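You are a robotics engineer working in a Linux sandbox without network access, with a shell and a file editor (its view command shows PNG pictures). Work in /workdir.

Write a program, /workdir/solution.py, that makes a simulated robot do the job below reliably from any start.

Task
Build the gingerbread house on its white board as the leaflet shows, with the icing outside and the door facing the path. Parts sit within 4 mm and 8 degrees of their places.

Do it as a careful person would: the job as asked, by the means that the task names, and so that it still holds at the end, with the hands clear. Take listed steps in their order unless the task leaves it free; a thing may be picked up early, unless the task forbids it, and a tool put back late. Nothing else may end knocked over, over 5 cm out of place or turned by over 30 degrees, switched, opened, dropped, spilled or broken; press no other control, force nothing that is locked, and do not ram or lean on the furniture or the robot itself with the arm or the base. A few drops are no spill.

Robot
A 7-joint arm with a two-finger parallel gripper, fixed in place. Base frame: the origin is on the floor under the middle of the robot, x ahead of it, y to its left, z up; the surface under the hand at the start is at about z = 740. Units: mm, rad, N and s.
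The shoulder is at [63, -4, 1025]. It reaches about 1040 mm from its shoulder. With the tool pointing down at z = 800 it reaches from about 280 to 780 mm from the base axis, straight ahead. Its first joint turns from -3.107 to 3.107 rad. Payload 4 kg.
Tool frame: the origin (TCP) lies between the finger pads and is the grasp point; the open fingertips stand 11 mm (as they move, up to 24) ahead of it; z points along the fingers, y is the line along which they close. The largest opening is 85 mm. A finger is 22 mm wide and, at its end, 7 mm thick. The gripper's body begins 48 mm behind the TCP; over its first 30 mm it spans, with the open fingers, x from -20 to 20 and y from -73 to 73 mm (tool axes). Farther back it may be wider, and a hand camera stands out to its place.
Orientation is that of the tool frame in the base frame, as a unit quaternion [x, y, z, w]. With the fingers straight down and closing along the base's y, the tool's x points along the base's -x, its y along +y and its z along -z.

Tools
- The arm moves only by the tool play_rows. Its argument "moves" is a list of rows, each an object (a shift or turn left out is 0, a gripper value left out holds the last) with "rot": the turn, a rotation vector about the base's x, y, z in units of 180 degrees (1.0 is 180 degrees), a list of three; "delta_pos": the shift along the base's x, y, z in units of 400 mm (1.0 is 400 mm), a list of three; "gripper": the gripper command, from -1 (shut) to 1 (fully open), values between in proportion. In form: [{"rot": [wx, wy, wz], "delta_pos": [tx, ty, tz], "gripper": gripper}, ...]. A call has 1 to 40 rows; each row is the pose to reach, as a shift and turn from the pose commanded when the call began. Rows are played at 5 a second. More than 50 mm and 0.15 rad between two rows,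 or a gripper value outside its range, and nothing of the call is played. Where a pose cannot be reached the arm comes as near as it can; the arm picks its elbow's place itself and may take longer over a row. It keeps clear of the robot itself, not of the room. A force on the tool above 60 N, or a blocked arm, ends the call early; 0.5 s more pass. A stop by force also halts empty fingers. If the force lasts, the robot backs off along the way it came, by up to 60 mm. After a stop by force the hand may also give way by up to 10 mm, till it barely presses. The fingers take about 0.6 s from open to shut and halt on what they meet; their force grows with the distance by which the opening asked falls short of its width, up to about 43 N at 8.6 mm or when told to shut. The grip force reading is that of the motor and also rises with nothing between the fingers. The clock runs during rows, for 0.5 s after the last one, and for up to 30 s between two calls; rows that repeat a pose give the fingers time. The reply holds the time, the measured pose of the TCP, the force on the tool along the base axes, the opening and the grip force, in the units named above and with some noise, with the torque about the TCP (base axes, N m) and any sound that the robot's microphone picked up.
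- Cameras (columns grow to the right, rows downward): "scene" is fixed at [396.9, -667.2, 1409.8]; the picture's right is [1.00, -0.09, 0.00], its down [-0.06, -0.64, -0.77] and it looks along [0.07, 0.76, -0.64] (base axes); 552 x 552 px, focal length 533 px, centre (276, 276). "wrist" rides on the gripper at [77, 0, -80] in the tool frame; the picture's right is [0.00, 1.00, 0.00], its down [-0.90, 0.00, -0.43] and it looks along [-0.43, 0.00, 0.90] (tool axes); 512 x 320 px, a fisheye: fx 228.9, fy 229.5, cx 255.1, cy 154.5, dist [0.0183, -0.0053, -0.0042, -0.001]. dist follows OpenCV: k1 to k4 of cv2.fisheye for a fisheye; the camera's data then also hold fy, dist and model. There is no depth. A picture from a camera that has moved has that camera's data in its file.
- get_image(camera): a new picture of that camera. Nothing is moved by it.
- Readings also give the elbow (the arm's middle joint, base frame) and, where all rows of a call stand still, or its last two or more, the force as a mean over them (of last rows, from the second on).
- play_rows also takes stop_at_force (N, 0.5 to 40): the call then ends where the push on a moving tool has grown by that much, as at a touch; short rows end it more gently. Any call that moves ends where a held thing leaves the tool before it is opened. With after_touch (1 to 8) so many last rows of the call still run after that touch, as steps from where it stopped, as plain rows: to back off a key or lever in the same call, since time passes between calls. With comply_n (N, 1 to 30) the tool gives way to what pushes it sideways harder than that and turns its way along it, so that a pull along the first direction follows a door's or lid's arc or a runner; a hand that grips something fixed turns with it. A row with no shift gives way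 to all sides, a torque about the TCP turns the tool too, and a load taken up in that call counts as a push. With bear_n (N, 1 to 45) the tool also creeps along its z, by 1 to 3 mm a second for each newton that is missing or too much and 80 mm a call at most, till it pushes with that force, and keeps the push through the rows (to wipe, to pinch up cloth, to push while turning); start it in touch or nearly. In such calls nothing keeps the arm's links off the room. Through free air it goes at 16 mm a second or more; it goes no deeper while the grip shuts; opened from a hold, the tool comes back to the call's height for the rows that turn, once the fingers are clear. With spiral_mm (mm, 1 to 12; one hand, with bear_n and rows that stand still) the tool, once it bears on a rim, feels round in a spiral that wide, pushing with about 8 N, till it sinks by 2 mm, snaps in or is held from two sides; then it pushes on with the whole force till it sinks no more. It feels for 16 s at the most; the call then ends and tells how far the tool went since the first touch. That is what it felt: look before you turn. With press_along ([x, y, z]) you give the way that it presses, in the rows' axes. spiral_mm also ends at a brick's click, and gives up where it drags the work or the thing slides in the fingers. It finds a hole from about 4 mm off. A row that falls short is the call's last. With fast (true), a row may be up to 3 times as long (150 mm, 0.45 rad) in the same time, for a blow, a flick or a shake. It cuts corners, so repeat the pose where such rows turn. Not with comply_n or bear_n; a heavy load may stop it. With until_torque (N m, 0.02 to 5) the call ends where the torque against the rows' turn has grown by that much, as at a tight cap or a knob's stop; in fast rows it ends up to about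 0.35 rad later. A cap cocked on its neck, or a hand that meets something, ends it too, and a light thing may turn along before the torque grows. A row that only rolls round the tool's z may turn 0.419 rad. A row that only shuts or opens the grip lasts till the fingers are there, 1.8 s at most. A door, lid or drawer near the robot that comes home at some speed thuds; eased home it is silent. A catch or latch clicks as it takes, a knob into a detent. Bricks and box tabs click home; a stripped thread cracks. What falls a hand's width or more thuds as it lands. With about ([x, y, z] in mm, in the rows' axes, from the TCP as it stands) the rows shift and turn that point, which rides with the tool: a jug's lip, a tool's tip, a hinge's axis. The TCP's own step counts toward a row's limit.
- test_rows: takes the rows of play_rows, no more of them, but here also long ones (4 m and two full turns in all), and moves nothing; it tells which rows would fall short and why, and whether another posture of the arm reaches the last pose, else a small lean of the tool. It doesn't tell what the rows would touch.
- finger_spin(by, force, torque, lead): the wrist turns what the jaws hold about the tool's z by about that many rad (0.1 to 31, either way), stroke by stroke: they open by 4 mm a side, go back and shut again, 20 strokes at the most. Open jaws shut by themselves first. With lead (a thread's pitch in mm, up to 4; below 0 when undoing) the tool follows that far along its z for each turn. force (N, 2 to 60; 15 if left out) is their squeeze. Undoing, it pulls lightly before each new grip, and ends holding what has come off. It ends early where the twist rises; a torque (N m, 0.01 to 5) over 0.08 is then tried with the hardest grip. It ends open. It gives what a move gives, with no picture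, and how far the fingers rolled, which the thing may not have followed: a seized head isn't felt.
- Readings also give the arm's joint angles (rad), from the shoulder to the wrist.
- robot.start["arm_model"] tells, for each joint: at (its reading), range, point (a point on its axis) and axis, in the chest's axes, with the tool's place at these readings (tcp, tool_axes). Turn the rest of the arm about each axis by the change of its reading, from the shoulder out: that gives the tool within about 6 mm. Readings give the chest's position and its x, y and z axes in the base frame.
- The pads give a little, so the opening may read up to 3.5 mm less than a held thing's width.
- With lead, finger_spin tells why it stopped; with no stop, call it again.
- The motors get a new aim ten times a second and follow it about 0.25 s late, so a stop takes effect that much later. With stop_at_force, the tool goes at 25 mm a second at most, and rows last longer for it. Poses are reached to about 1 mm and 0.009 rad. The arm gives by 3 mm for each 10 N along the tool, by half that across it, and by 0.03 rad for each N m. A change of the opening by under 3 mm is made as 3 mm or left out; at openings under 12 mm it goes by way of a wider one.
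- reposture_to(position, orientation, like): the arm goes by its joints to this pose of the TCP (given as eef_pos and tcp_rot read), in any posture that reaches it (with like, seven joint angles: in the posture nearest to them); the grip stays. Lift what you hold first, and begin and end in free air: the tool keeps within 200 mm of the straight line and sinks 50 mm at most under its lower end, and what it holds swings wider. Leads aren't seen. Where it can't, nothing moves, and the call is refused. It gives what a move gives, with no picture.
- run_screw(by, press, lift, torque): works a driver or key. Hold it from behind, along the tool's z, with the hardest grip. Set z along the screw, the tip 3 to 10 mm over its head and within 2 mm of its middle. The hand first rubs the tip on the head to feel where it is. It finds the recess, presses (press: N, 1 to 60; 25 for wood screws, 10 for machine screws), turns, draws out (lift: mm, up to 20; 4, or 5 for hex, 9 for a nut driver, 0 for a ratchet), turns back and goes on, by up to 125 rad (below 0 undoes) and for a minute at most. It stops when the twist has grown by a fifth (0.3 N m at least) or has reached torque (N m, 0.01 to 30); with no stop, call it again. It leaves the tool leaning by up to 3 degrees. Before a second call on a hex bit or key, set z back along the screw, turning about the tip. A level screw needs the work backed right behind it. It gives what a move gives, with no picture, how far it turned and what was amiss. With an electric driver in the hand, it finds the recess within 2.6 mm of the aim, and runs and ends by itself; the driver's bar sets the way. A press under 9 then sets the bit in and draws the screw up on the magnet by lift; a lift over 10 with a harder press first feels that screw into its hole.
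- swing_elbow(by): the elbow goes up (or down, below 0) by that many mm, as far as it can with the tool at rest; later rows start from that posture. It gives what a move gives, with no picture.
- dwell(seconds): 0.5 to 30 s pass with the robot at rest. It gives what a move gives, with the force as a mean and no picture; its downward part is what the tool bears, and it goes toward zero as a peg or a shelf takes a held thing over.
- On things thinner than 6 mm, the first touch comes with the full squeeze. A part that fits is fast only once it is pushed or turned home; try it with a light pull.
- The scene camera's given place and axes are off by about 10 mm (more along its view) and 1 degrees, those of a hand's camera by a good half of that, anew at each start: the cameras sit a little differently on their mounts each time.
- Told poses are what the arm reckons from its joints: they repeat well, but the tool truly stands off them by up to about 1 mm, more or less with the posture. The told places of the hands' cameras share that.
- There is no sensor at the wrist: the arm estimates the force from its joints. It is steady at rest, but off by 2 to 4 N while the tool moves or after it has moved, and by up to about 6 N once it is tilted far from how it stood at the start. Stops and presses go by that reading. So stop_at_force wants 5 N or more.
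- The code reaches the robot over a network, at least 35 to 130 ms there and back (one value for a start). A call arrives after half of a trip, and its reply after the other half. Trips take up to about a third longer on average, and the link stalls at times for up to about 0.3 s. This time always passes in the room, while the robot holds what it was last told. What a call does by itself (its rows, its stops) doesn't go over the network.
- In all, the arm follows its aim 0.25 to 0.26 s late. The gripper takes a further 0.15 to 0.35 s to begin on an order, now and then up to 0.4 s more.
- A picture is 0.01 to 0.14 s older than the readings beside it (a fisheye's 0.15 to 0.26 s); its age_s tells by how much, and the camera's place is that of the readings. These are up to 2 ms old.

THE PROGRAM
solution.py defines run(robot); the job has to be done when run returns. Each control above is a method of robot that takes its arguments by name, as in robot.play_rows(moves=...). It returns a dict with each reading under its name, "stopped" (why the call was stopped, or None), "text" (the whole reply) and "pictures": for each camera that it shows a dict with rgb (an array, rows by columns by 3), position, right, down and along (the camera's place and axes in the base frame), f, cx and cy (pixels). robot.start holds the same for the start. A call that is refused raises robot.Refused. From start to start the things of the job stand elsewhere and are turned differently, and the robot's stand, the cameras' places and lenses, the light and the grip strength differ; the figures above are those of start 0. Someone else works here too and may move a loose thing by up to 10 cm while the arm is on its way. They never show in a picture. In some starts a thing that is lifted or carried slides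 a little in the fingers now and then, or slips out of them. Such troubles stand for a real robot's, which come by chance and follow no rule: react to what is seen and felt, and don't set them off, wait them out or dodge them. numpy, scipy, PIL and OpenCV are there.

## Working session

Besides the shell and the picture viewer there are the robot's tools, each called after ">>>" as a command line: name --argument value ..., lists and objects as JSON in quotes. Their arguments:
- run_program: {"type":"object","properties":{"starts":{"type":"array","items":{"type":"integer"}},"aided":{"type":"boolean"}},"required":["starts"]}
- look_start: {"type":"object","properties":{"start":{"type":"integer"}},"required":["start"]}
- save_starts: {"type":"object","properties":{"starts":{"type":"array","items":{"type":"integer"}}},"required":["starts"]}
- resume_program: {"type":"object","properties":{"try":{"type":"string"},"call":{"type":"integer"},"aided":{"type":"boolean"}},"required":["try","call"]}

Start 0 reads:
clock: 0.0
eef_pos: [397.6, 308.5, 993.5]
tcp_rot: [0.0, 1.0, 0.0, 0.0]
force: [0.0, 0.0, 0.0]
ft_torque: [0.0, 0.0, 0.0]
finger_gap: 85.0
gripper_force: 0.0
joint angles: [0.639, 0.405, -0.145, 1.525, 0.061, 1.216, 2.349]
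elbow: [196.1, 94.1, 1412.0]
chest position: [0.0, -0.1, 1024.7]
chest axes: [[1.0, 0.0, 0.0], [0.0, 1.0, 0.0], [0.0, 0.0, 1.0]]
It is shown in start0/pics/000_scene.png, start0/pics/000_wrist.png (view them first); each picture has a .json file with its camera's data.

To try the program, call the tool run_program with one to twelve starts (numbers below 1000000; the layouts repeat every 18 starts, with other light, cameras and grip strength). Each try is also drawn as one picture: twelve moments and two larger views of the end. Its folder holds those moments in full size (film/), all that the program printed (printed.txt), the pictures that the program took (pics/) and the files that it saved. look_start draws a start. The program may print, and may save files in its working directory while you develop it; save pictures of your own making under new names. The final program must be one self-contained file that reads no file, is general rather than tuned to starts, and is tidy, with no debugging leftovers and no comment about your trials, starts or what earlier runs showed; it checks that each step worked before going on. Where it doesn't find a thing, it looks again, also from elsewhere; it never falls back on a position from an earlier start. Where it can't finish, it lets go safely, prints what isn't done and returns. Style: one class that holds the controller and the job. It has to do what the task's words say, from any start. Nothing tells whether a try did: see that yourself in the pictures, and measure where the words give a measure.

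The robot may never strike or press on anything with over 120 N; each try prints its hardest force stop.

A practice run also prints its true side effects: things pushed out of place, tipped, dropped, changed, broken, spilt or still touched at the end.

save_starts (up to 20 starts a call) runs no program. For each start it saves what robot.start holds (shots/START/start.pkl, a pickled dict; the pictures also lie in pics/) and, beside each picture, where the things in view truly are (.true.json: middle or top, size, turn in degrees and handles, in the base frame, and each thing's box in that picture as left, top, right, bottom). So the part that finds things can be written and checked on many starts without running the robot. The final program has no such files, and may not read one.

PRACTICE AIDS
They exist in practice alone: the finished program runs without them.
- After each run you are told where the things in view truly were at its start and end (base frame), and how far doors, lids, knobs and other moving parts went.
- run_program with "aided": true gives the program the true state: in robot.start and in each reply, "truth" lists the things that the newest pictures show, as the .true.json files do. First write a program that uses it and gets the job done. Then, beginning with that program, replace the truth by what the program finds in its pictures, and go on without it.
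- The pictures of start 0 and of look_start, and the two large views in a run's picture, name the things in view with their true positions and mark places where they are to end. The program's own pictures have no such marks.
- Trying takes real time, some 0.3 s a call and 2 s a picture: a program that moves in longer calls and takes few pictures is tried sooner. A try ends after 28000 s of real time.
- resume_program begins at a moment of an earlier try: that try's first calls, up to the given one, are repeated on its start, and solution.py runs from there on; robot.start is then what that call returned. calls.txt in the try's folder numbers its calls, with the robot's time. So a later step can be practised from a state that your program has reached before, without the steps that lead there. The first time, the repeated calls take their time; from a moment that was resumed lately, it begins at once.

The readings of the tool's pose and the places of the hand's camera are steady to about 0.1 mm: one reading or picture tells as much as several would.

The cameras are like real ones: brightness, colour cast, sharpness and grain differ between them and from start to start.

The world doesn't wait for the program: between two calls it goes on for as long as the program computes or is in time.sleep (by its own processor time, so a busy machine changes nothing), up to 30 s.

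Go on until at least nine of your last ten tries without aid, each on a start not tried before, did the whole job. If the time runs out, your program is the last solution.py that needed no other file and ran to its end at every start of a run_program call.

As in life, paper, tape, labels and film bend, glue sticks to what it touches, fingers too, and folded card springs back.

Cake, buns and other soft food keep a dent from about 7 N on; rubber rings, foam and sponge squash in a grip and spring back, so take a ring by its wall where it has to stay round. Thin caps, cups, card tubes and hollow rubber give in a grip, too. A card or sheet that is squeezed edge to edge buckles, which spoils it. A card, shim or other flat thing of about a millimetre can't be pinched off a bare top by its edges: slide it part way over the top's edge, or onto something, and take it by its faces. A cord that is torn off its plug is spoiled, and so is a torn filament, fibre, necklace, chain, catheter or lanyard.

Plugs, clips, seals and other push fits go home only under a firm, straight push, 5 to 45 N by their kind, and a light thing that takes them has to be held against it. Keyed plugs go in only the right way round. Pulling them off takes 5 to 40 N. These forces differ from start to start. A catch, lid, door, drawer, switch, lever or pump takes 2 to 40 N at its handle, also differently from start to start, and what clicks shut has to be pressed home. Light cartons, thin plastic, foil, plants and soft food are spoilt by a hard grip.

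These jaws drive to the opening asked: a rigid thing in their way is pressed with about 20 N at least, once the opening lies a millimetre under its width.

```bash
cd /workdir; ls -laR . | head -50; cat start0/pics/*.json; nproc; free -g; python3 -c "import cv2,scipy,numpy;print(cv2.__version__,scipy.__version__,numpy.__version__)"
```

```text
.:
total 16
drwxr-xr-x  4 agent agent 4096 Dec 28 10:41 .
drwxr-xr-x 22 root  root  4096 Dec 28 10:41 ..
drwxr-xr-x  2 agent agent 4096 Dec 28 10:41 pics
drwxr-xr-x  3 agent agent 4096 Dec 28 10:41 start0

./pics:
total 8
drwxr-xr-x 2 agent agent 4096 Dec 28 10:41 .
drwxr-xr-x 4 agent agent 4096 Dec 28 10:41 ..

./start0:
total 12
drwxr-xr-x 3 agent agent 4096 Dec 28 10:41 .
drwxr-xr-x 4 agent agent 4096 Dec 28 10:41 ..
drwxr-xr-x 2 agent agent 4096 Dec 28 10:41 pics

./start0/pics:
total 788
drwxr-xr-x 2 agent agent   4096 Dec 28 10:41 .
drwxr-xr-x 3 agent agent   4096 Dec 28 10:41 ..
-rw-r--r-- 1 agent agent    197 Jan  1  1970 000_scene.json
-rw-r--r-- 1 agent agent 537989 Jan  1  1970 000_scene.png
-rw-r--r-- 1 agent agent    267 Jan  1  1970 000_wrist.json
-rw-r--r-- 1 agent agent 248369 Jan  1  1970 000_wrist.png
{"position": [396.9, -667.2, 1409.8], "right": [0.9958, -0.0916, 0.0], "down": [-0.0589, -0.6407, -0.7656], "along": [0.0701, 0.7623, -0.6434], "f": 532.8, "cx": 276.0, "cy": 276.0, "age_s": 0.098}{"position": [320.7, 309.2, 1073.4], "right": [0.0007, 1.0, 0.0004], "down": [0.9028, -0.0008, 0.4301], "along": [0.4301, 0.0, -0.9028], "f": 228.9, "cx": 255.1, "cy": 154.5, "fy": 229.5, "dist": [0.0183, -0.0053, -0.0042, -0.001], "model": "fisheye", "age_s": 0.181}2
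               total        used        free      shared  buff/cache   available
Mem:               3           0           3           0           0           3
Swap:              0           0           0
4.12.0 1.16.1 2.3.5
```

View /workdir/start0/pics/000_scene.png

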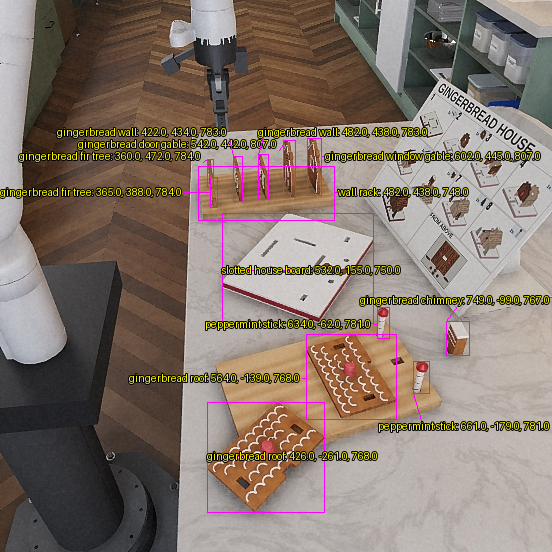

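View /workdir/start0/pics/000_wrist.png

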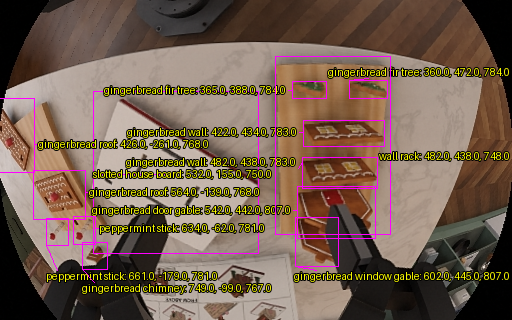

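>>> save_starts --starts '[0,1,2,3,4,5,6,7,8,9,10,11,12,13,14,15,16,17]'

```text
shots/0: start.pkl, pics/000_scene.true.json, pics/000_wrist.true.json
shots/1: start.pkl, pics/000_scene.true.json, pics/000_wrist.true.json
shots/2: start.pkl, pics/000_scene.true.json, pics/000_wrist.true.json
shots/3: start.pkl, pics/000_scene.true.json, pics/000_wrist.true.json
shots/4: start.pkl, pics/000_scene.true.json, pics/000_wrist.true.json
shots/5: start.pkl, pics/000_scene.true.json, pics/000_wrist.true.json
shots/6: start.pkl, pics/000_scene.true.json, pics/000_wrist.true.json
shots/7: start.pkl, pics/000_scene.true.json, pics/000_wrist.true.json
shots/8: start.pkl, pics/000_scene.true.json, pics/000_wrist.true.json
shots/9: start.pkl, pics/000_scene.true.json, pics/000_wrist.true.json
shots/10: start.pkl, pics/000_scene.true.json, pics/000_wrist.true.json
shots/11: start.pkl, pics/000_scene.true.json, pics/000_wrist.true.json
shots/12: start.pkl, pics/000_scene.true.json, pics/000_wrist.true.json
shots/13: start.pkl, pics/000_scene.true.json, pics/000_wrist.true.json
shots/14: start.pkl, pics/000_scene.true.json, pics/000_wrist.true.json
shots/15: start.pkl, pics/000_scene.true.json, pics/000_wrist.true.json
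shots/16: start.pkl, pics/000_scene.true.json, pics/000_wrist.true.json
shots/17: start.pkl, pics/000_scene.true.json, pics/000_wrist.true.json
```

```bash
cd /workdir; ls -R shots/0; cat shots/0/pics/000_scene.true.json; echo; python3 -c "
import pickle
s=pickle.load(open('shots/0/start.pkl','rb'))
for k,v in s.items():
    if k=='pictures':
        for c,p in v.items():
            print(c,{a:(b.shape if a=='rgb' else b) for a,b in p.items()})
    else: print(k,v)
"
```

```text
shots/0:
pics
start.pkl

shots/0/pics:
000_scene.json
000_scene.png
000_scene.true.json
000_wrist.json
000_wrist.png
000_wrist.true.json
{"time_s": 0.0, "things": [{"name": "slotted house board", "centre": [532.0, 155.0, 750.0], "size": [260.0, 200.0, 20.0], "yaw": 55.0, "tilt": 0, "foot_top_z": [740.0, 760.0], "box": [222, 213, 373, 323]}, {"name": "gingerbread window gable", "centre": [602.0, 445.0, 807.0], "size": [110.0, 7.0, 121.0], "yaw": -86.0, "tilt": 0, "foot_top_z": [746.0, 867.0], "box": [307, 138, 321, 195]}, {"name": "gingerbread door gable", "centre": [542.0, 442.0, 807.0], "size": [110.0, 7.0, 121.0], "yaw": -86.0, "tilt": 0, "foot_top_z": [746.0, 867.0], "box": [283, 140, 295, 197]}, {"name": "gingerbread wall", "centre": [482.0, 438.0, 783.0], "size": [98.0, 7.0, 73.0], "yaw": -86.0, "tilt": 0, "foot_top_z": [746.0, 819.0], "box": [258, 154, 268, 199]}, {"name": "gingerbread roof", "centre": [564.0, -139.0, 768.0], "size": [140.0, 88.0, 24.0], "yaw": -77.0, "tilt": 0, "foot_top_z": [756.0, 780.0], "box": [306, 334, 396, 419]}, {"name": "gingerbread fir tree", "centre": [360.0, 472.0, 784.0], "size": [44.0, 7.0, 76.0], "yaw": -86.0, "tilt": 0, "foot_top_z": [746.0, 822.0], "box": [207, 159, 213, 187]}, {"name": "peppermint stick", "centre": [634.0, -62.0, 781.0], "size": [17.0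, 17.0, 70.0], "yaw": -77.0, "tilt": 0, "foot_top_z": [746.0, 816.0], "box": [377, 307, 389, 338]}, {"name": "gingerbread wall", "centre": [422.0, 434.0, 783.0], "size": [98.0, 7.0, 73.0], "yaw": -86.0, "tilt": 0, "foot_top_z": [746.0, 819.0], "box": [233, 156, 242, 201]}, {"name": "gingerbread roof", "centre": [426.0, -261.0, 768.0], "size": [140.0, 88.0, 24.0], "yaw": -138.0, "tilt": 0, "foot_top_z": [756.0, 780.0], "box": [207, 402, 324, 512]}, {"name": "gingerbread fir tree", "centre": [365.0, 388.0, 784.0], "size": [44.0, 7.0, 76.0], "yaw": -86.0, "tilt": 0, "foot_top_z": [746.0, 822.0], "box": [210, 177, 217, 207]}, {"name": "peppermint stick", "centre": [661.0, -179.0, 781.0], "size": [17.0, 17.0, 70.0], "yaw": -77.0, "tilt": 0, "foot_top_z": [746.0, 816.0], "box": [413, 361, 429, 393]}, {"name": "gingerbread chimney", "centre": [749.0, -99.0, 767.0], "size": [36.0, 19.0, 55.0], "yaw": -90.0, "tilt": 0, "foot_top_z": [740.0, 795.0], "box": [446, 321, 469, 355]}, {"name": "wall rack", "centre": [482.0, 438.0, 748.0], "size": [170.0, 300.0, 16.0], "yaw": -86.0, "tilt": 0, "foot_top_z": [740.0, 756.0], "box": [198, 166, 334, 220]}]}
stopped None
text clock: 0.0
eef_pos: [397.6, 308.5, 993.5]
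tcp_rot: [0.0, 1.0, 0.0, 0.0]
force: [0.0, 0.0, 0.0]
ft_torque: [0.0, 0.0, 0.0]
finger_gap: 85.0
gripper_force: 0.0
joint angles: [0.639, 0.405, -0.145, 1.525, 0.061, 1.216, 2.349]
elbow: [196.1, 94.1, 1412.0]
chest position: [0.0, -0.1, 1024.7]
chest axes: [[1.0, 0.0, 0.0], [0.0, 1.0, 0.0], [0.0, 0.0, 1.0]]
clock 0.0
eef_pos [397.6, 308.5, 993.5]
tcp_rot [0.0, 1.0, 0.0, 0.0]
force [0.0, 0.0, 0.0]
ft_torque [0.0, 0.0, 0.0]
finger_gap 85.0
gripper_force 0.0
joint angles [0.639, 0.405, -0.145, 1.525, 0.061, 1.216, 2.349]
elbow [196.1, 94.1, 1412.0]
chest position [0.0, -0.1, 1024.7]
chest axes [[1.0, 0.0, 0.0], [0.0, 1.0, 0.0], [0.0, 0.0, 1.0]]
scene {'position': array([ 396.9, -667.2, 1409.8]), 'right': array([ 0.9958, -0.0916,  0.    ]), 'down': array([-0.0589, -0.6407, -0.7656]), 'along': array([ 0.0701,  0.7623, -0.6434]), 'f': 532.8, 'cx': 276.0, 'cy': 276.0, 'age_s': 0.098, 'rgb': (552, 552, 3)}
wrist {'position': array([ 320.7,  309.2, 1073.4]), 'right': array([7.e-04, 1.e+00, 4.e-04]), 'down': array([ 9.028e-01, -8.000e-04,  4.301e-01]), 'along': array([ 0.4301,  0.    , -0.9028]), 'f': 228.9, 'cx': 255.1, 'cy': 154.5, 'fy': 229.5, 'dist': array([ 0.0183, -0.0053, -0.0042, -0.001 ]), 'model': 'fisheye', 'age_s': 0.181, 'rgb': (320, 512, 3)}
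arm_model {'at': [0.63879, 0.40492, -0.14434, 1.52559, 0.06039, 1.2158, 2.34852], 'range': [[-3.05433, 3.05433], [-2.19911, 2.19911], [-3.05433, 3.05433], [0.03491, 2.53073], [-3.05433, 3.05433], [-2.04204, 2.04204], [-3.05433, 3.05433]], 'point': [[60.0, 0.0, -128.4], [63.2, -4.3, 0.0], [133.5, 40.0, 193.4], [195.6, 93.9, 387.1], [328.3, 237.7, 315.0], [397.9, 308.6, 278.1], [397.7, 308.7, 110.7]], 'axis': [[0.0, 0.0, 1.0], [-0.5962, 0.8028, 0.0], [-0.3162, -0.2349, -0.9192], [-0.6962, 0.7156, 0.0567], [-0.6581, -0.6678, 0.3479], [-0.7122, 0.7019, 0.0002], [0.0004, 0.0001, 1.0]], 'slides': [False, False, False, False, False, False, False], 'tcp': [397.7, 308.6, -31.4], 'tool_axes': [[-1.0, 0.0004, 0.0004], [0.0004, 1.0, -0.0001], [-0.0004, -0.0001, -1.0]]}
```

```bash
cd /workdir; mkdir -p v; python3 -c "
import pickle,cv2,numpy as np
ims=[];ws=[]
for i in range(18):
    s=pickle.load(open(f'shots/{i}/start.pkl','rb'))
    im=s['pictures']['scene']['rgb'][...,::-1].copy()
    cv2.putText(im,str(i),(5,25),0,1,(0,255,255),2)
    ims.append(im); ws.append(s['pictures']['wrist']['rgb'][...,::-1])
    p=s['pictures']['scene']
    print(i,im.shape,p['position'],p['along'],p['f'],s['eef_pos'],s['tcp_rot'],s['chest position'],s['pictures']['wrist']['f'])
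for k in range(3):
    cv2.imwrite(f'v/sc{k}.png',np.vstack([np.hstack(ims[6*k:6*k+3]),np.hstack(ims[6*k+3:6*k+6])]))
cv2.imwrite('v/s0big.png',cv2.resize(ims[0][60:530,170:552],None,fx=3,fy=3,interpolation=cv2.INTER_CUBIC))
"
```

```text
0 (552, 552, 3) [ 396.9 -667.2 1409.8] [ 0.0701  0.7623 -0.6434] 532.8 [397.6, 308.5, 993.5] [0.0, 1.0, 0.0, 0.0] [0.0, -0.1, 1024.7] 228.9
1 (552, 552, 3) [  32.8  646.1 1910.5] [ 0.3975 -0.3792 -0.8356] 758.3 [452.3, -80.0, 1078.4] [0.004, 1.0, 0.001, 0.0] [-0.1, -0.2, 1024.7] 228.9
2 (552, 552, 3) [ 249.2 -601.9 1393.6] [ 0.2252  0.7516 -0.62  ] 552.7 [257.6, 380.9, 1033.4] [0.0, 1.0, 0.0, 0.001] [0.1, -0.1, 1024.8] 228.9
3 (552, 552, 3) [ 201.   494.1 1644.5] [ 0.4258 -0.3795 -0.8214] 583.2 [459.5, 25.6, 1083.1] [0.001, 1.0, 0.0, 0.002] [0.2, 0.0, 1024.8] 228.9
4 (552, 552, 3) [ 149.3 -379.2 1628.7] [ 0.3499  0.42   -0.8374] 526.8 [452.5, 301.6, 1059.4] [0.0, 1.0, 0.0, 0.001] [-0.1, 0.0, 1024.7] 228.9
5 (552, 552, 3) [ 348.9  765.5 1505.1] [ 0.277  -0.6421 -0.7148] 560.7 [471.9, 77.1, 1020.2] [0.0, 1.0, 0.0, 0.002] [-0.0, -0.0, 1024.8] 228.9
6 (552, 552, 3) [ -23.2  824.8 1711.4] [ 0.4423 -0.5949 -0.6712] 758.3 [400.8, -224.8, 1092.6] [0.0, 1.0, 0.0, 0.0] [0.1, -0.1, 1024.8] 228.9
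7 (552, 552, 3) [ 396.   787.  1491.6] [ 0.1374 -0.712  -0.6886] 464.4 [481.6, -151.1, 1002.4] [0.001, 1.0, 0.0, 0.001] [-0.3, -0.1, 1024.8] 228.9
8 (552, 552, 3) [ 382.2  607.7 1568.2] [ 0.1946 -0.5854 -0.787 ] 550.9 [491.7, -231.9, 1016.3] [0.0, 1.0, 0.0, 0.0] [-0.0, -0.0, 1024.8] 228.9
9 (552, 552, 3) [ 265.1 -420.  1593.5] [ 0.2966  0.4851 -0.8226] 490.8 [439.8, 319.4, 1047.8] [-0.002, 1.0, 0.0, 0.0] [-0.0, -0.0, 1024.7] 228.9
10 (552, 552, 3) [  86.6  668.6 1461.5] [ 0.4842 -0.5411 -0.6876] 593.5 [540.2, 58.6, 996.4] [0.0, 1.0, 0.0, 0.0] [0.3, -0.0, 1024.7] 228.9
11 (552, 552, 3) [  85.9  524.6 1608.1] [ 0.3694 -0.3605 -0.8565] 542.1 [500.3, 57.8, 992.1] [0.0, 1.0, 0.001, 0.0] [0.1, -0.1, 1024.7] 228.9
12 (552, 552, 3) [ 371.6  870.7 1335.1] [ 0.1916 -0.8072 -0.5583] 475.1 [429.2, 164.5, 1090.1] [0.0, 1.0, 0.0, 0.0] [0.1, -0.1, 1024.9] 228.9
13 (552, 552, 3) [-129.9  944.7 1606. ] [ 0.5004 -0.6403 -0.5827] 758.3 [426.4, 96.7, 1069.1] [-0.001, 1.0, 0.0, 0.0] [0.1, 0.1, 1024.8] 228.9
14 (552, 552, 3) [  16.  -346.7 1574.3] [ 0.5273  0.3147 -0.7893] 611.7 [543.1, -21.8, 997.3] [0.0, 1.0, 0.0, 0.001] [0.0, 0.1, 1024.6] 228.9
15 (552, 552, 3) [ 305.1 -615.8 1479.4] [ 0.2279  0.6524 -0.7228] 530.5 [407.3, 147.0, 1082.3] [0.0, 1.0, 0.0, 0.001] [-0.0, -0.1, 1024.8] 228.9
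16 (552, 552, 3) [ 313.5  691.6 1418.5] [ 0.304  -0.7104 -0.6348] 553.0 [472.0, 164.9, 1031.3] [0.002, 1.0, 0.001, -0.002] [-0.1, -0.0, 1024.9] 228.9
17 (552, 552, 3) [ 439.9  690.4 1498.3] [ 0.1269 -0.658  -0.7423] 511.7 [520.3, -157.5, 1032.2] [0.0, 1.0, 0.0, 0.0] [-0.1, 0.1, 1025.0] 228.9
```

View /workdir/v/s0big.png

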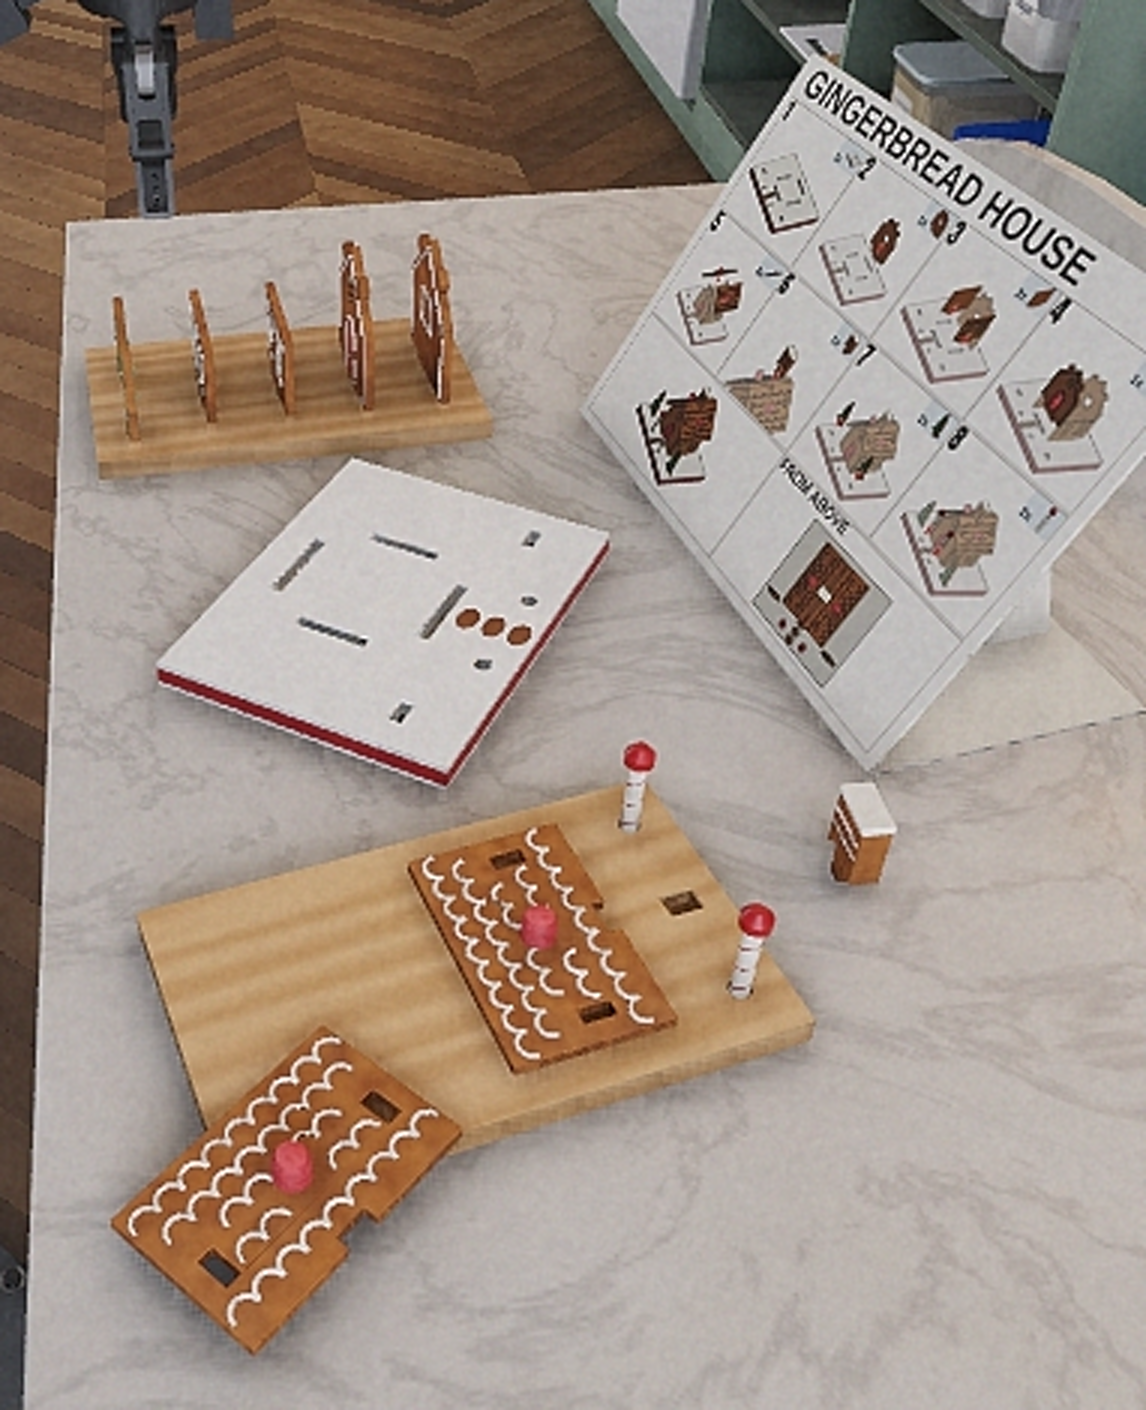

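View /workdir/v/sc0.png

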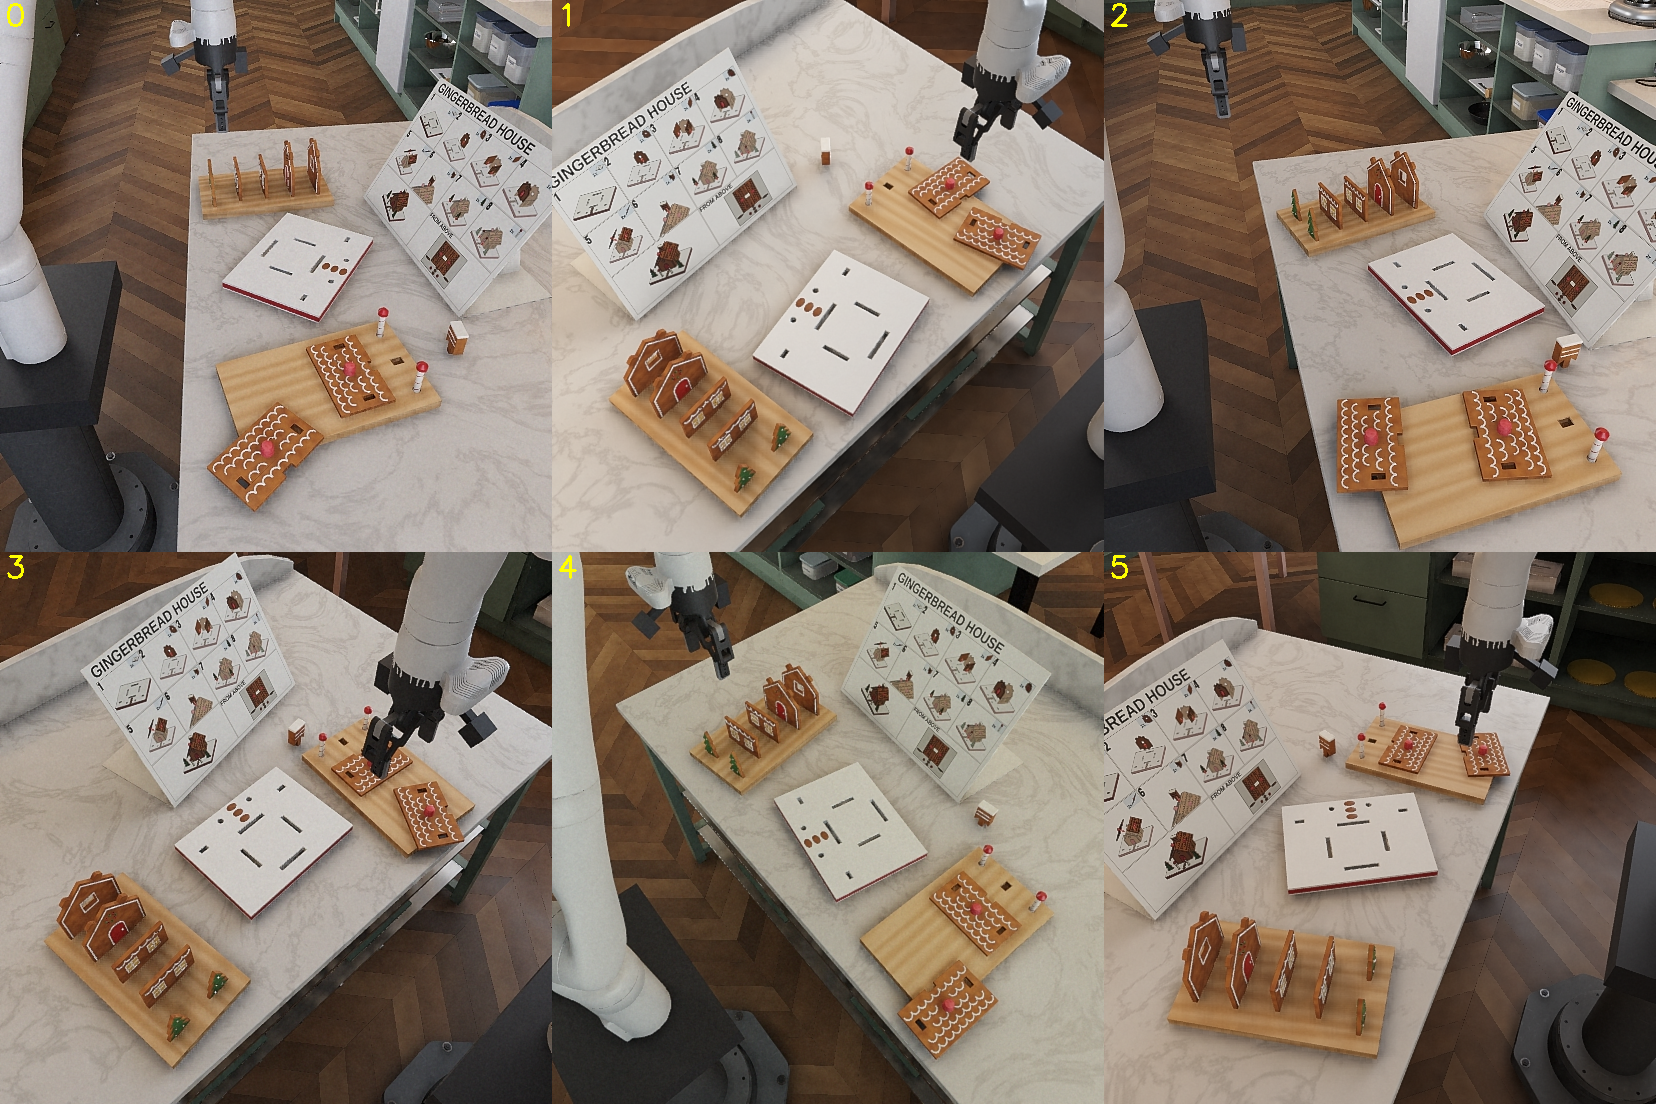

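View /workdir/v/sc1.png

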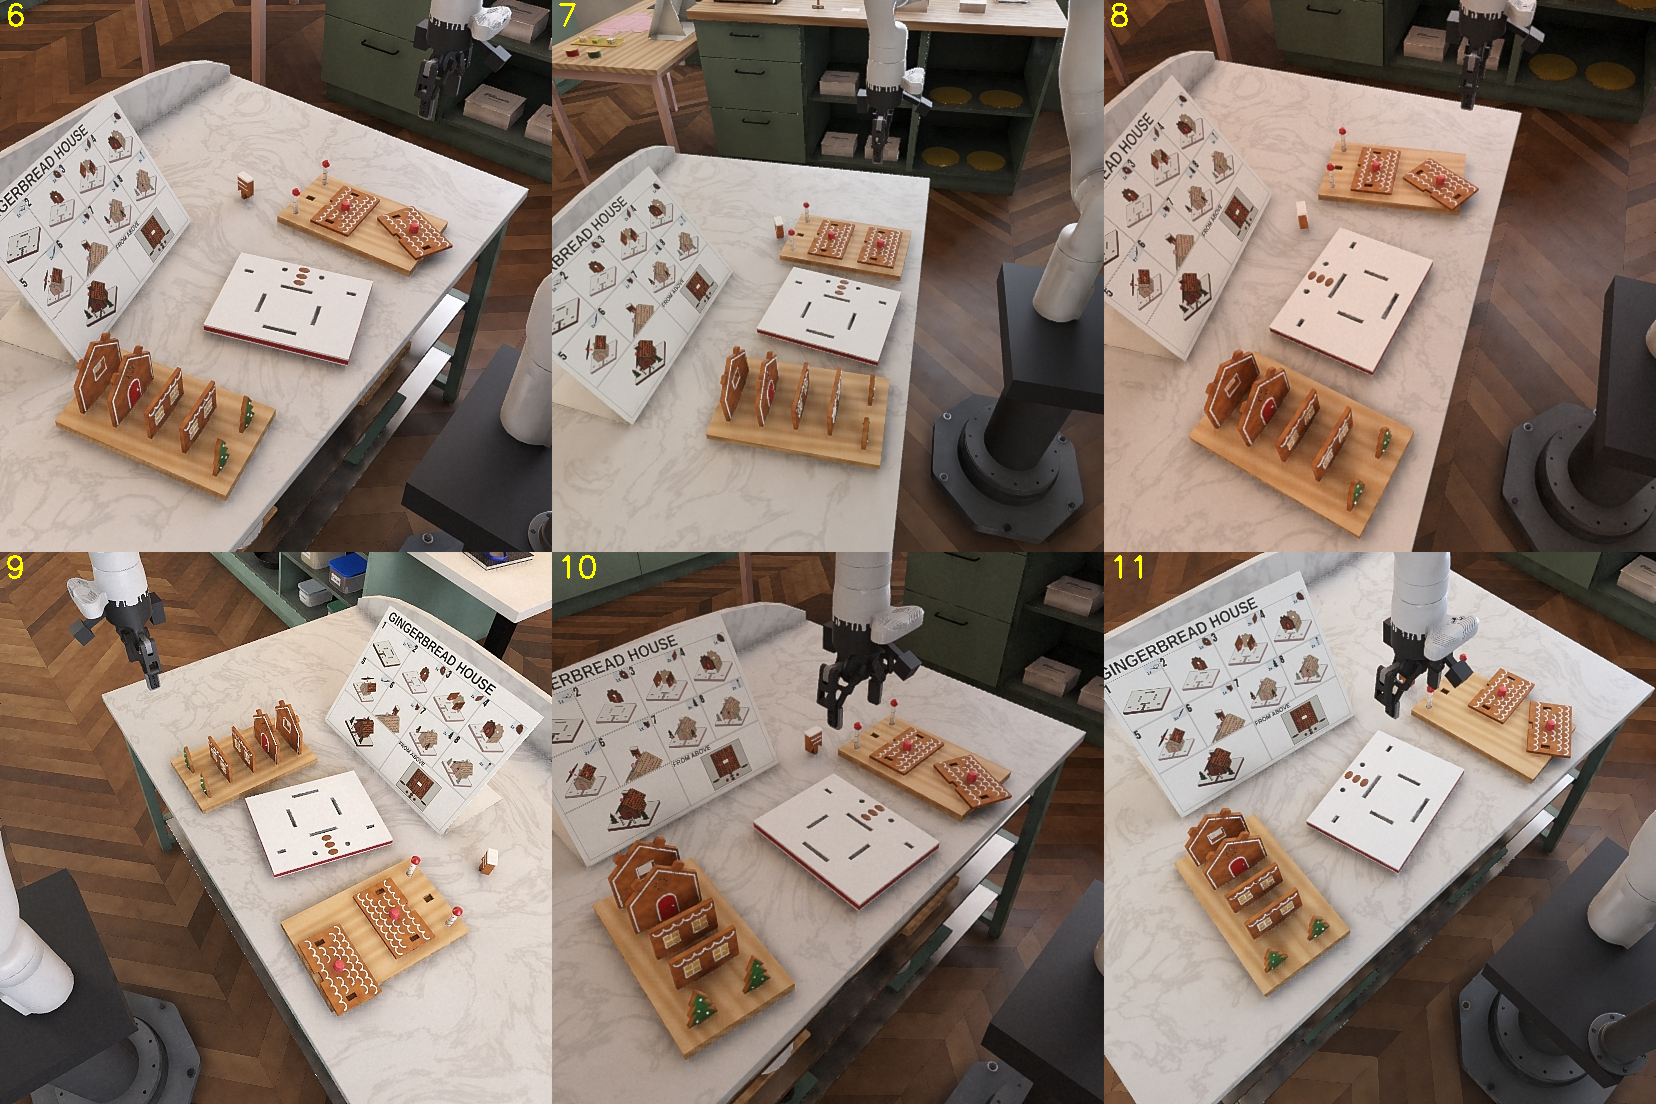

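View /workdir/v/sc2.png

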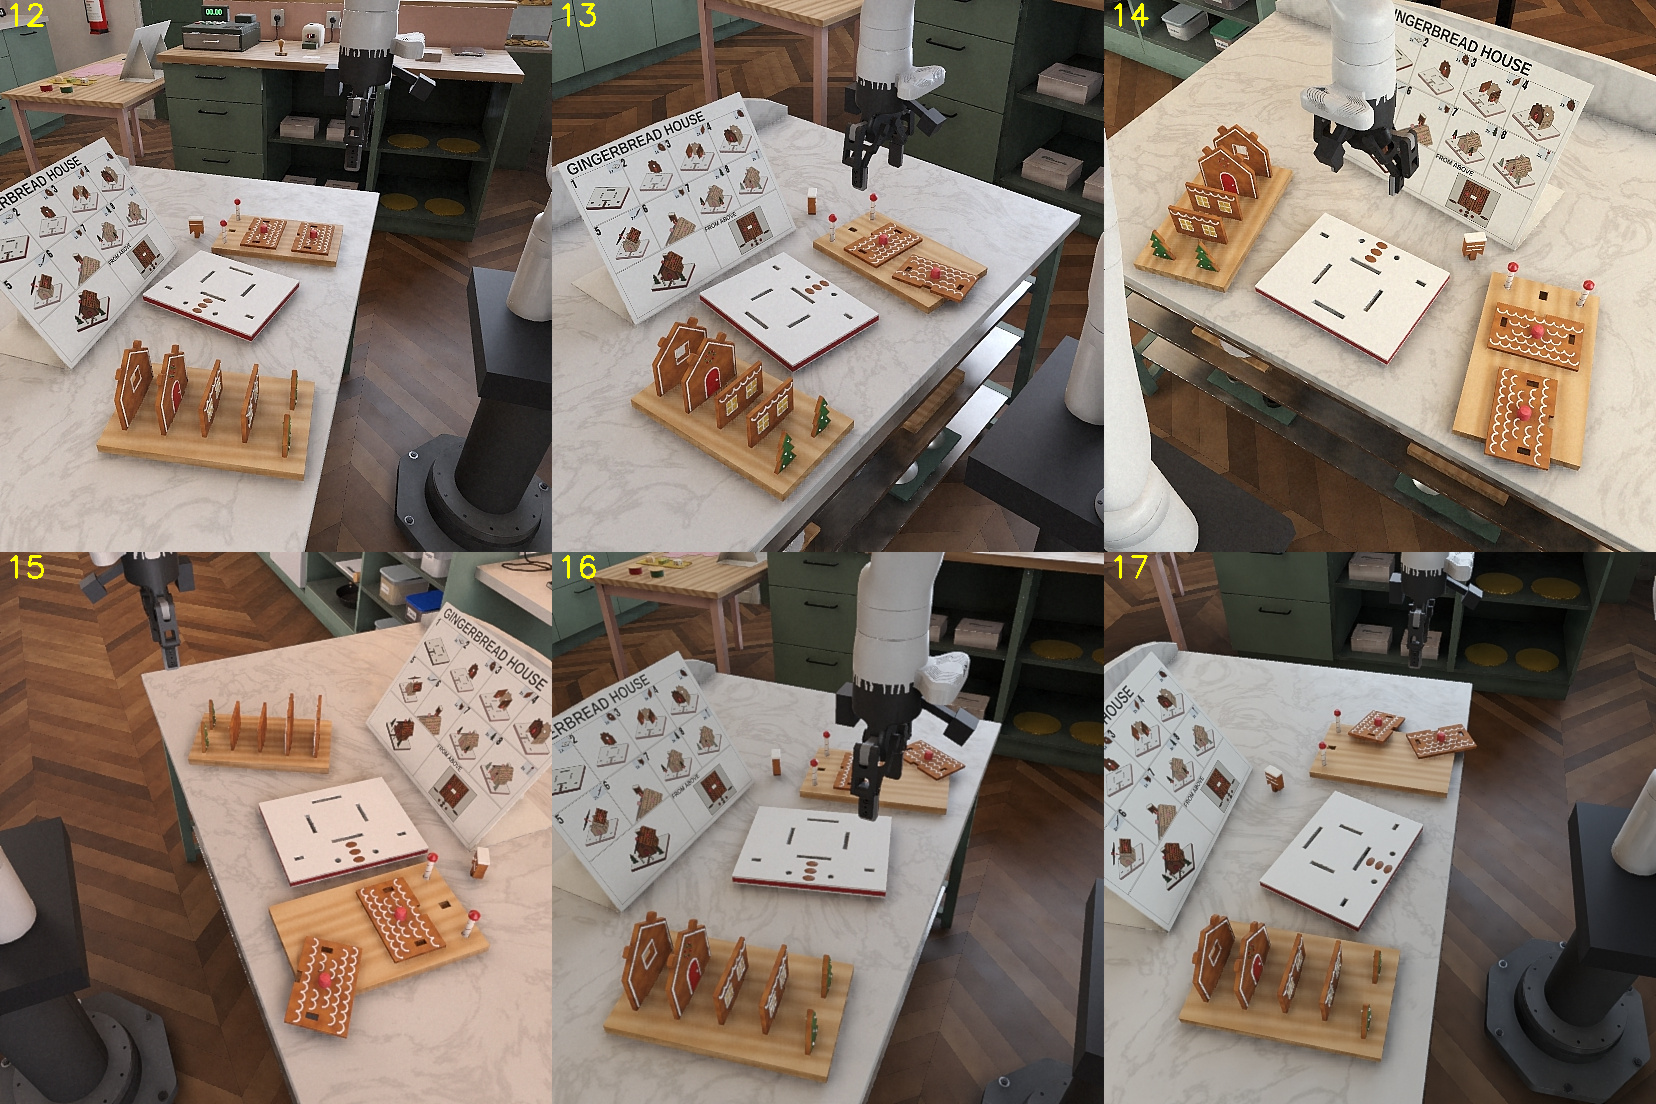

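```bash
cd /workdir; python3 -c "
import json,numpy as np
for i in range(18):
    t={}
    L=[]
    for c in ['scene','wrist']:
        for th in json.load(open(f'shots/{i}/pics/000_{c}.true.json'))['things']:
            k=(th['name'],tuple(th['centre']))
            if k not in t: t[k]=th
    print('start',i, len(t))
    print('  '+'; '.join(f\"{k[0].replace('gingerbread ','').replace('slotted house ','').replace('peppermint ','')} {int(k[1][0])},{int(k[1][1])},{int(k[1][2])} y{int(v['yaw'])}\"+(f' T{v[\"tilt\"]}' if v['tilt'] else '') for k,v in sorted(t.items())))
    print('  sizes',set((k[0][-6:],tuple(v['size'])) for k,v in t.items())) if i<2 else None
"
```

```text
start 0 13
  chimney 749,-99,767 y-90; door gable 542,442,807 y-86; fir tree 360,472,784 y-86; fir tree 365,388,784 y-86; roof 426,-261,768 y-138; roof 564,-139,768 y-77; wall 422,434,783 y-86; wall 482,438,783 y-86; window gable 602,445,807 y-86; stick 634,-62,781 y-77; stick 661,-179,781 y-77; board 532,155,750 y55; wall rack 482,438,748 y-86
  sizes {('r tree', (44.0, 7.0, 76.0)), (' stick', (17.0, 17.0, 70.0)), ('d roof', (140.0, 88.0, 24.0)), ('himney', (36.0, 19.0, 55.0)), (' gable', (110.0, 7.0, 121.0)), (' board', (260.0, 200.0, 20.0)), ('l rack', (170.0, 300.0, 16.0)), ('d wall', (98.0, 7.0, 73.0))}
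start 1 13
  chimney 815,-86,767 y-42; door gable 603,448,807 y-84; fir tree 420,471,784 y-84; fir tree 429,387,784 y-84; roof 439,-169,768 y-165; roof 584,-200,768 y86; wall 484,435,783 y-84; wall 544,441,783 y-84; window gable 663,454,807 y-84; stick 669,-60,781 y-87; stick 675,-180,781 y-87; roof rack 547,-127,748 y-87; board 508,170,750 y103
  sizes {('r tree', (44.0, 7.0, 76.0)), (' stick', (17.0, 17.0, 70.0)), ('d roof', (140.0, 88.0, 24.0)), ('himney', (36.0, 19.0, 55.0)), (' gable', (110.0, 7.0, 121.0)), (' board', (260.0, 200.0, 20.0)), ('f rack', (180.0, 300.0, 16.0)), ('d wall', (98.0, 7.0, 73.0))}
start 2 13
  chimney 706,-93,767 y-179; door gable 555,425,807 y-76; fir tree 370,422,784 y-76; fir tree 391,341,784 y-76; roof 374,-163,768 y-103; roof 552,-197,768 y78; wall 439,396,783 y-76; wall 497,410,783 y-76; window gable 613,439,807 y-76; stick 642,-143,781 y-88; stick 646,-263,781 y-88; board 604,119,750 y-74; wall rack 497,410,748 y-76
start 3 13
  chimney 784,-106,767 y-81; door gable 659,411,807 y-83; fir tree 475,430,784 y-83; fir tree 486,346,784 y-83; roof 476,-152,768 y150; roof 627,-164,768 y-95; wall 540,395,783 y-83; wall 600,403,783 y-83; window gable 719,418,807 y-83; stick 707,-231,781 y-95; stick 717,-111,781 y-95; roof rack 587,-161,748 y-95; board 647,104,750 y93
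start 4 13
  chimney 766,-111,767 y-83; door gable 629,373,807 y-82; fir tree 445,390,784 y-82; fir tree 457,306,784 y-82; roof 441,-321,768 y-1; roof 598,-236,768 y-91; wall 511,356,783 y-82; wall 570,365,783 y-82; window gable 689,382,807 y-82; stick 682,-297,781 y-91; stick 684,-177,781 y-91; board 548,51,750 y-100; wall rack 570,365,748 y-82
start 5 13
  chimney 805,-61,767 y159; door gable 671,466,807 y-76; fir tree 486,463,784 y-76; fir tree 506,381,784 y-76; roof 494,-180,768 y-63; roof 645,-132,768 y-88; wall 554,437,783 y-76; wall 612,451,783 y-76; window gable 729,480,807 y-76; stick 728,-69,781 y-88; stick 732,-189,781 y-88; roof rack 605,-133,748 y-88; board 640,149,750 y33
start 6 13
  chimney 781,-188,767 y-11; door gable 580,358,807 y-79; fir tree 395,364,784 y-79; fir tree 412,282,784 y-79; roof 427,-283,768 y-27; roof 573,-258,768 y-87; wall 462,335,783 y-79; wall 521,346,783 y-79; window gable 639,370,807 y-79; stick 655,-193,781 y-87; stick 662,-313,781 y-87; roof rack 533,-260,748 y-87; board 508,28,750 y19
start 7 13
  chimney 725,-120,767 y119; door gable 602,360,807 y-89; fir tree 421,398,784 y-89; fir tree 423,314,784 y-89; roof 460,-109,768 y-93; roof 585,-116,768 y-93; wall 482,358,783 y-89; wall 542,359,783 y-89; window gable 662,362,807 y-89; stick 666,-182,781 y-93; stick 673,-62,781 y-93; roof rack 545,-114,748 y-93; board 537,122,750 y-7
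start 8 13
  chimney 775,-76,767 y118; door gable 668,328,807 y-101; fir tree 484,321,784 y-101; fir tree 499,404,784 y-101; roof 535,-261,768 y-28; roof 679,-262,768 y-82; wall 550,351,783 y-101; wall 609,340,783 y-101; window gable 727,317,807 y-101; stick 755,-191,781 y-82; stick 771,-310,781 y-82; roof rack 639,-268,748 y-82; board 617,65,750 y82
start 9 13
  chimney 885,-223,767 y-138; door gable 671,280,807 y-90; fir tree 491,239,784 y-90; fir tree 491,323,784 y-90; roof 510,-240,768 y86; roof 653,-213,768 y-93; wall 551,281,783 y-90; wall 611,280,783 y-90; window gable 731,280,807 y-90; stick 735,-277,781 y-93; stick 741,-157,781 y-93; board 659,48,750 y-13; wall rack 611,280,748 y-90
start 10 15
  chimney 749,-77,767 y-95; door gable 615,396,807 y-101; fir tree 430,390,784 y-101; fir tree 447,472,784 y-101; roof 444,-196,768 y-26; roof 594,-193,768 y-91; wall 498,419,783 y-101; wall 556,407,783 y-101; window gable 674,384,807 y-101; leaflet 885,202,873 y-94; stick 678,-254,781 y-91; stick 680,-134,781 y-91; roof rack 554,-192,748 y-91; board 534,77,750 y-5; wall rack 556,407,748 y-101
start 11 15
  chimney 702,-145,767 y5; door gable 573,408,807 y-95; fir tree 390,382,784 y-95; fir tree 398,466,784 y-95; roof 391,-254,768 y-55; roof 523,-257,768 y-81; wall 454,419,783 y-95; wall 513,413,783 y-95; window gable 633,403,807 y-95; leaflet 829,201,873 y-95; stick 612,-122,781 y-83; stick 628,-241,781 y-83; roof rack 496,-197,748 y-83; board 509,105,750 y105; wall rack 513,413,748 y-95
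start 12 12
  chimney 832,-93,767 y15; door gable 644,438,807 y-84; fir tree 460,460,784 y-84; fir tree 469,377,784 y-84; roof 538,-131,768 y-87; roof 663,-124,768 y-87; wall 524,425,783 y-84; wall 584,432,783 y-84; window gable 703,445,807 y-84; stick 745,-60,781 y-87; stick 751,-180,781 y-87; board 682,125,750 y166
start 13 14
  chimney 766,-171,767 y125; door gable 534,366,807 y-88; fir tree 353,402,784 y-88; fir tree 356,318,784 y-88; roof 420,-112,768 y6; roof 561,-144,768 y-98; wall 414,362,783 y-88; wall 474,364,783 y-88; window gable 594,368,807 y-88; stick 637,-214,781 y-98; stick 653,-95,781 y-98; roof rack 521,-139,748 y-98; board 586,123,750 y-9; wall rack 474,364,748 y-88
start 14 15
  chimney 693,-148,767 y-53; door gable 599,307,807 y-78; fir tree 414,309,784 y-78; fir tree 432,227,784 y-78; roof 443,-339,768 y-166; roof 581,-307,768 y-78; wall 482,281,783 y-78; wall 540,294,783 y-78; window gable 658,320,807 y-78; leaflet 867,-15,873 y-98; stick 651,-231,781 y-78; stick 677,-348,781 y-78; roof rack 542,-316,748 y-78; board 532,-1,750 y87; wall rack 540,294,748 y-78
start 15 13
  chimney 833,-188,767 y59; door gable 661,266,807 y-117; fir tree 481,309,784 y-117; fir tree 519,384,784 y-117; roof 498,-293,768 y55; roof 655,-230,768 y-91; wall 553,319,783 y-117; wall 607,292,783 y-117; window gable 714,239,807 y-117; stick 738,-292,781 y-91; stick 741,-172,781 y-91; board 654,-10,750 y-3; wall rack 607,292,748 y-117
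start 16 13
  chimney 822,-210,767 y117; door gable 672,334,807 y-80; fir tree 488,345,784 y-80; fir tree 502,262,784 y-80; roof 526,-369,768 y-31; roof 648,-261,768 y-79; wall 554,314,783 y-80; wall 613,324,783 y-80; window gable 732,344,807 y-80; stick 721,-186,781 y-79; stick 743,-304,781 y-79; board 636,-6,750 y-165; wall rack 613,324,748 y-80
start 17 13
  chimney 789,-42,767 y155; door gable 680,375,807 y-90; fir tree 500,333,784 y-90; fir tree 500,417,784 y-90; roof 463,-252,768 y-152; roof 616,-282,766 y76 T11; wall 560,375,783 y-90; wall 620,375,783 y-90; window gable 740,375,807 y-90; stick 702,-244,781 y-91; stick 705,-124,781 y-91; roof rack 579,-180,748 y-91; board 602,110,750 y-107
```

>>> look_start --start 14

```text
clock: 0.0
eef_pos: [543.1, -21.8, 997.3]
tcp_rot: [0.0, 1.0, 0.0, 0.001]
force: [0.0, 0.0, 0.0]
ft_torque: [0.0, 0.0, 0.0]
finger_gap: 85.0
gripper_force: 0.1
joint angles: [0.426, 0.52, 0.768, 1.45, -0.365, 1.316, -2.775]
elbow: [256.9, 81.8, 1388.1]
chest position: [0.0, 0.1, 1024.6]
chest axes: [[1.0, 0.0, 0.0], [0.0, 1.0, 0.0], [0.0, 0.0, 1.0]]
pictures: runs/002_start14/pics/000_scene.png, runs/002_start14/pics/000_wrist.png
```

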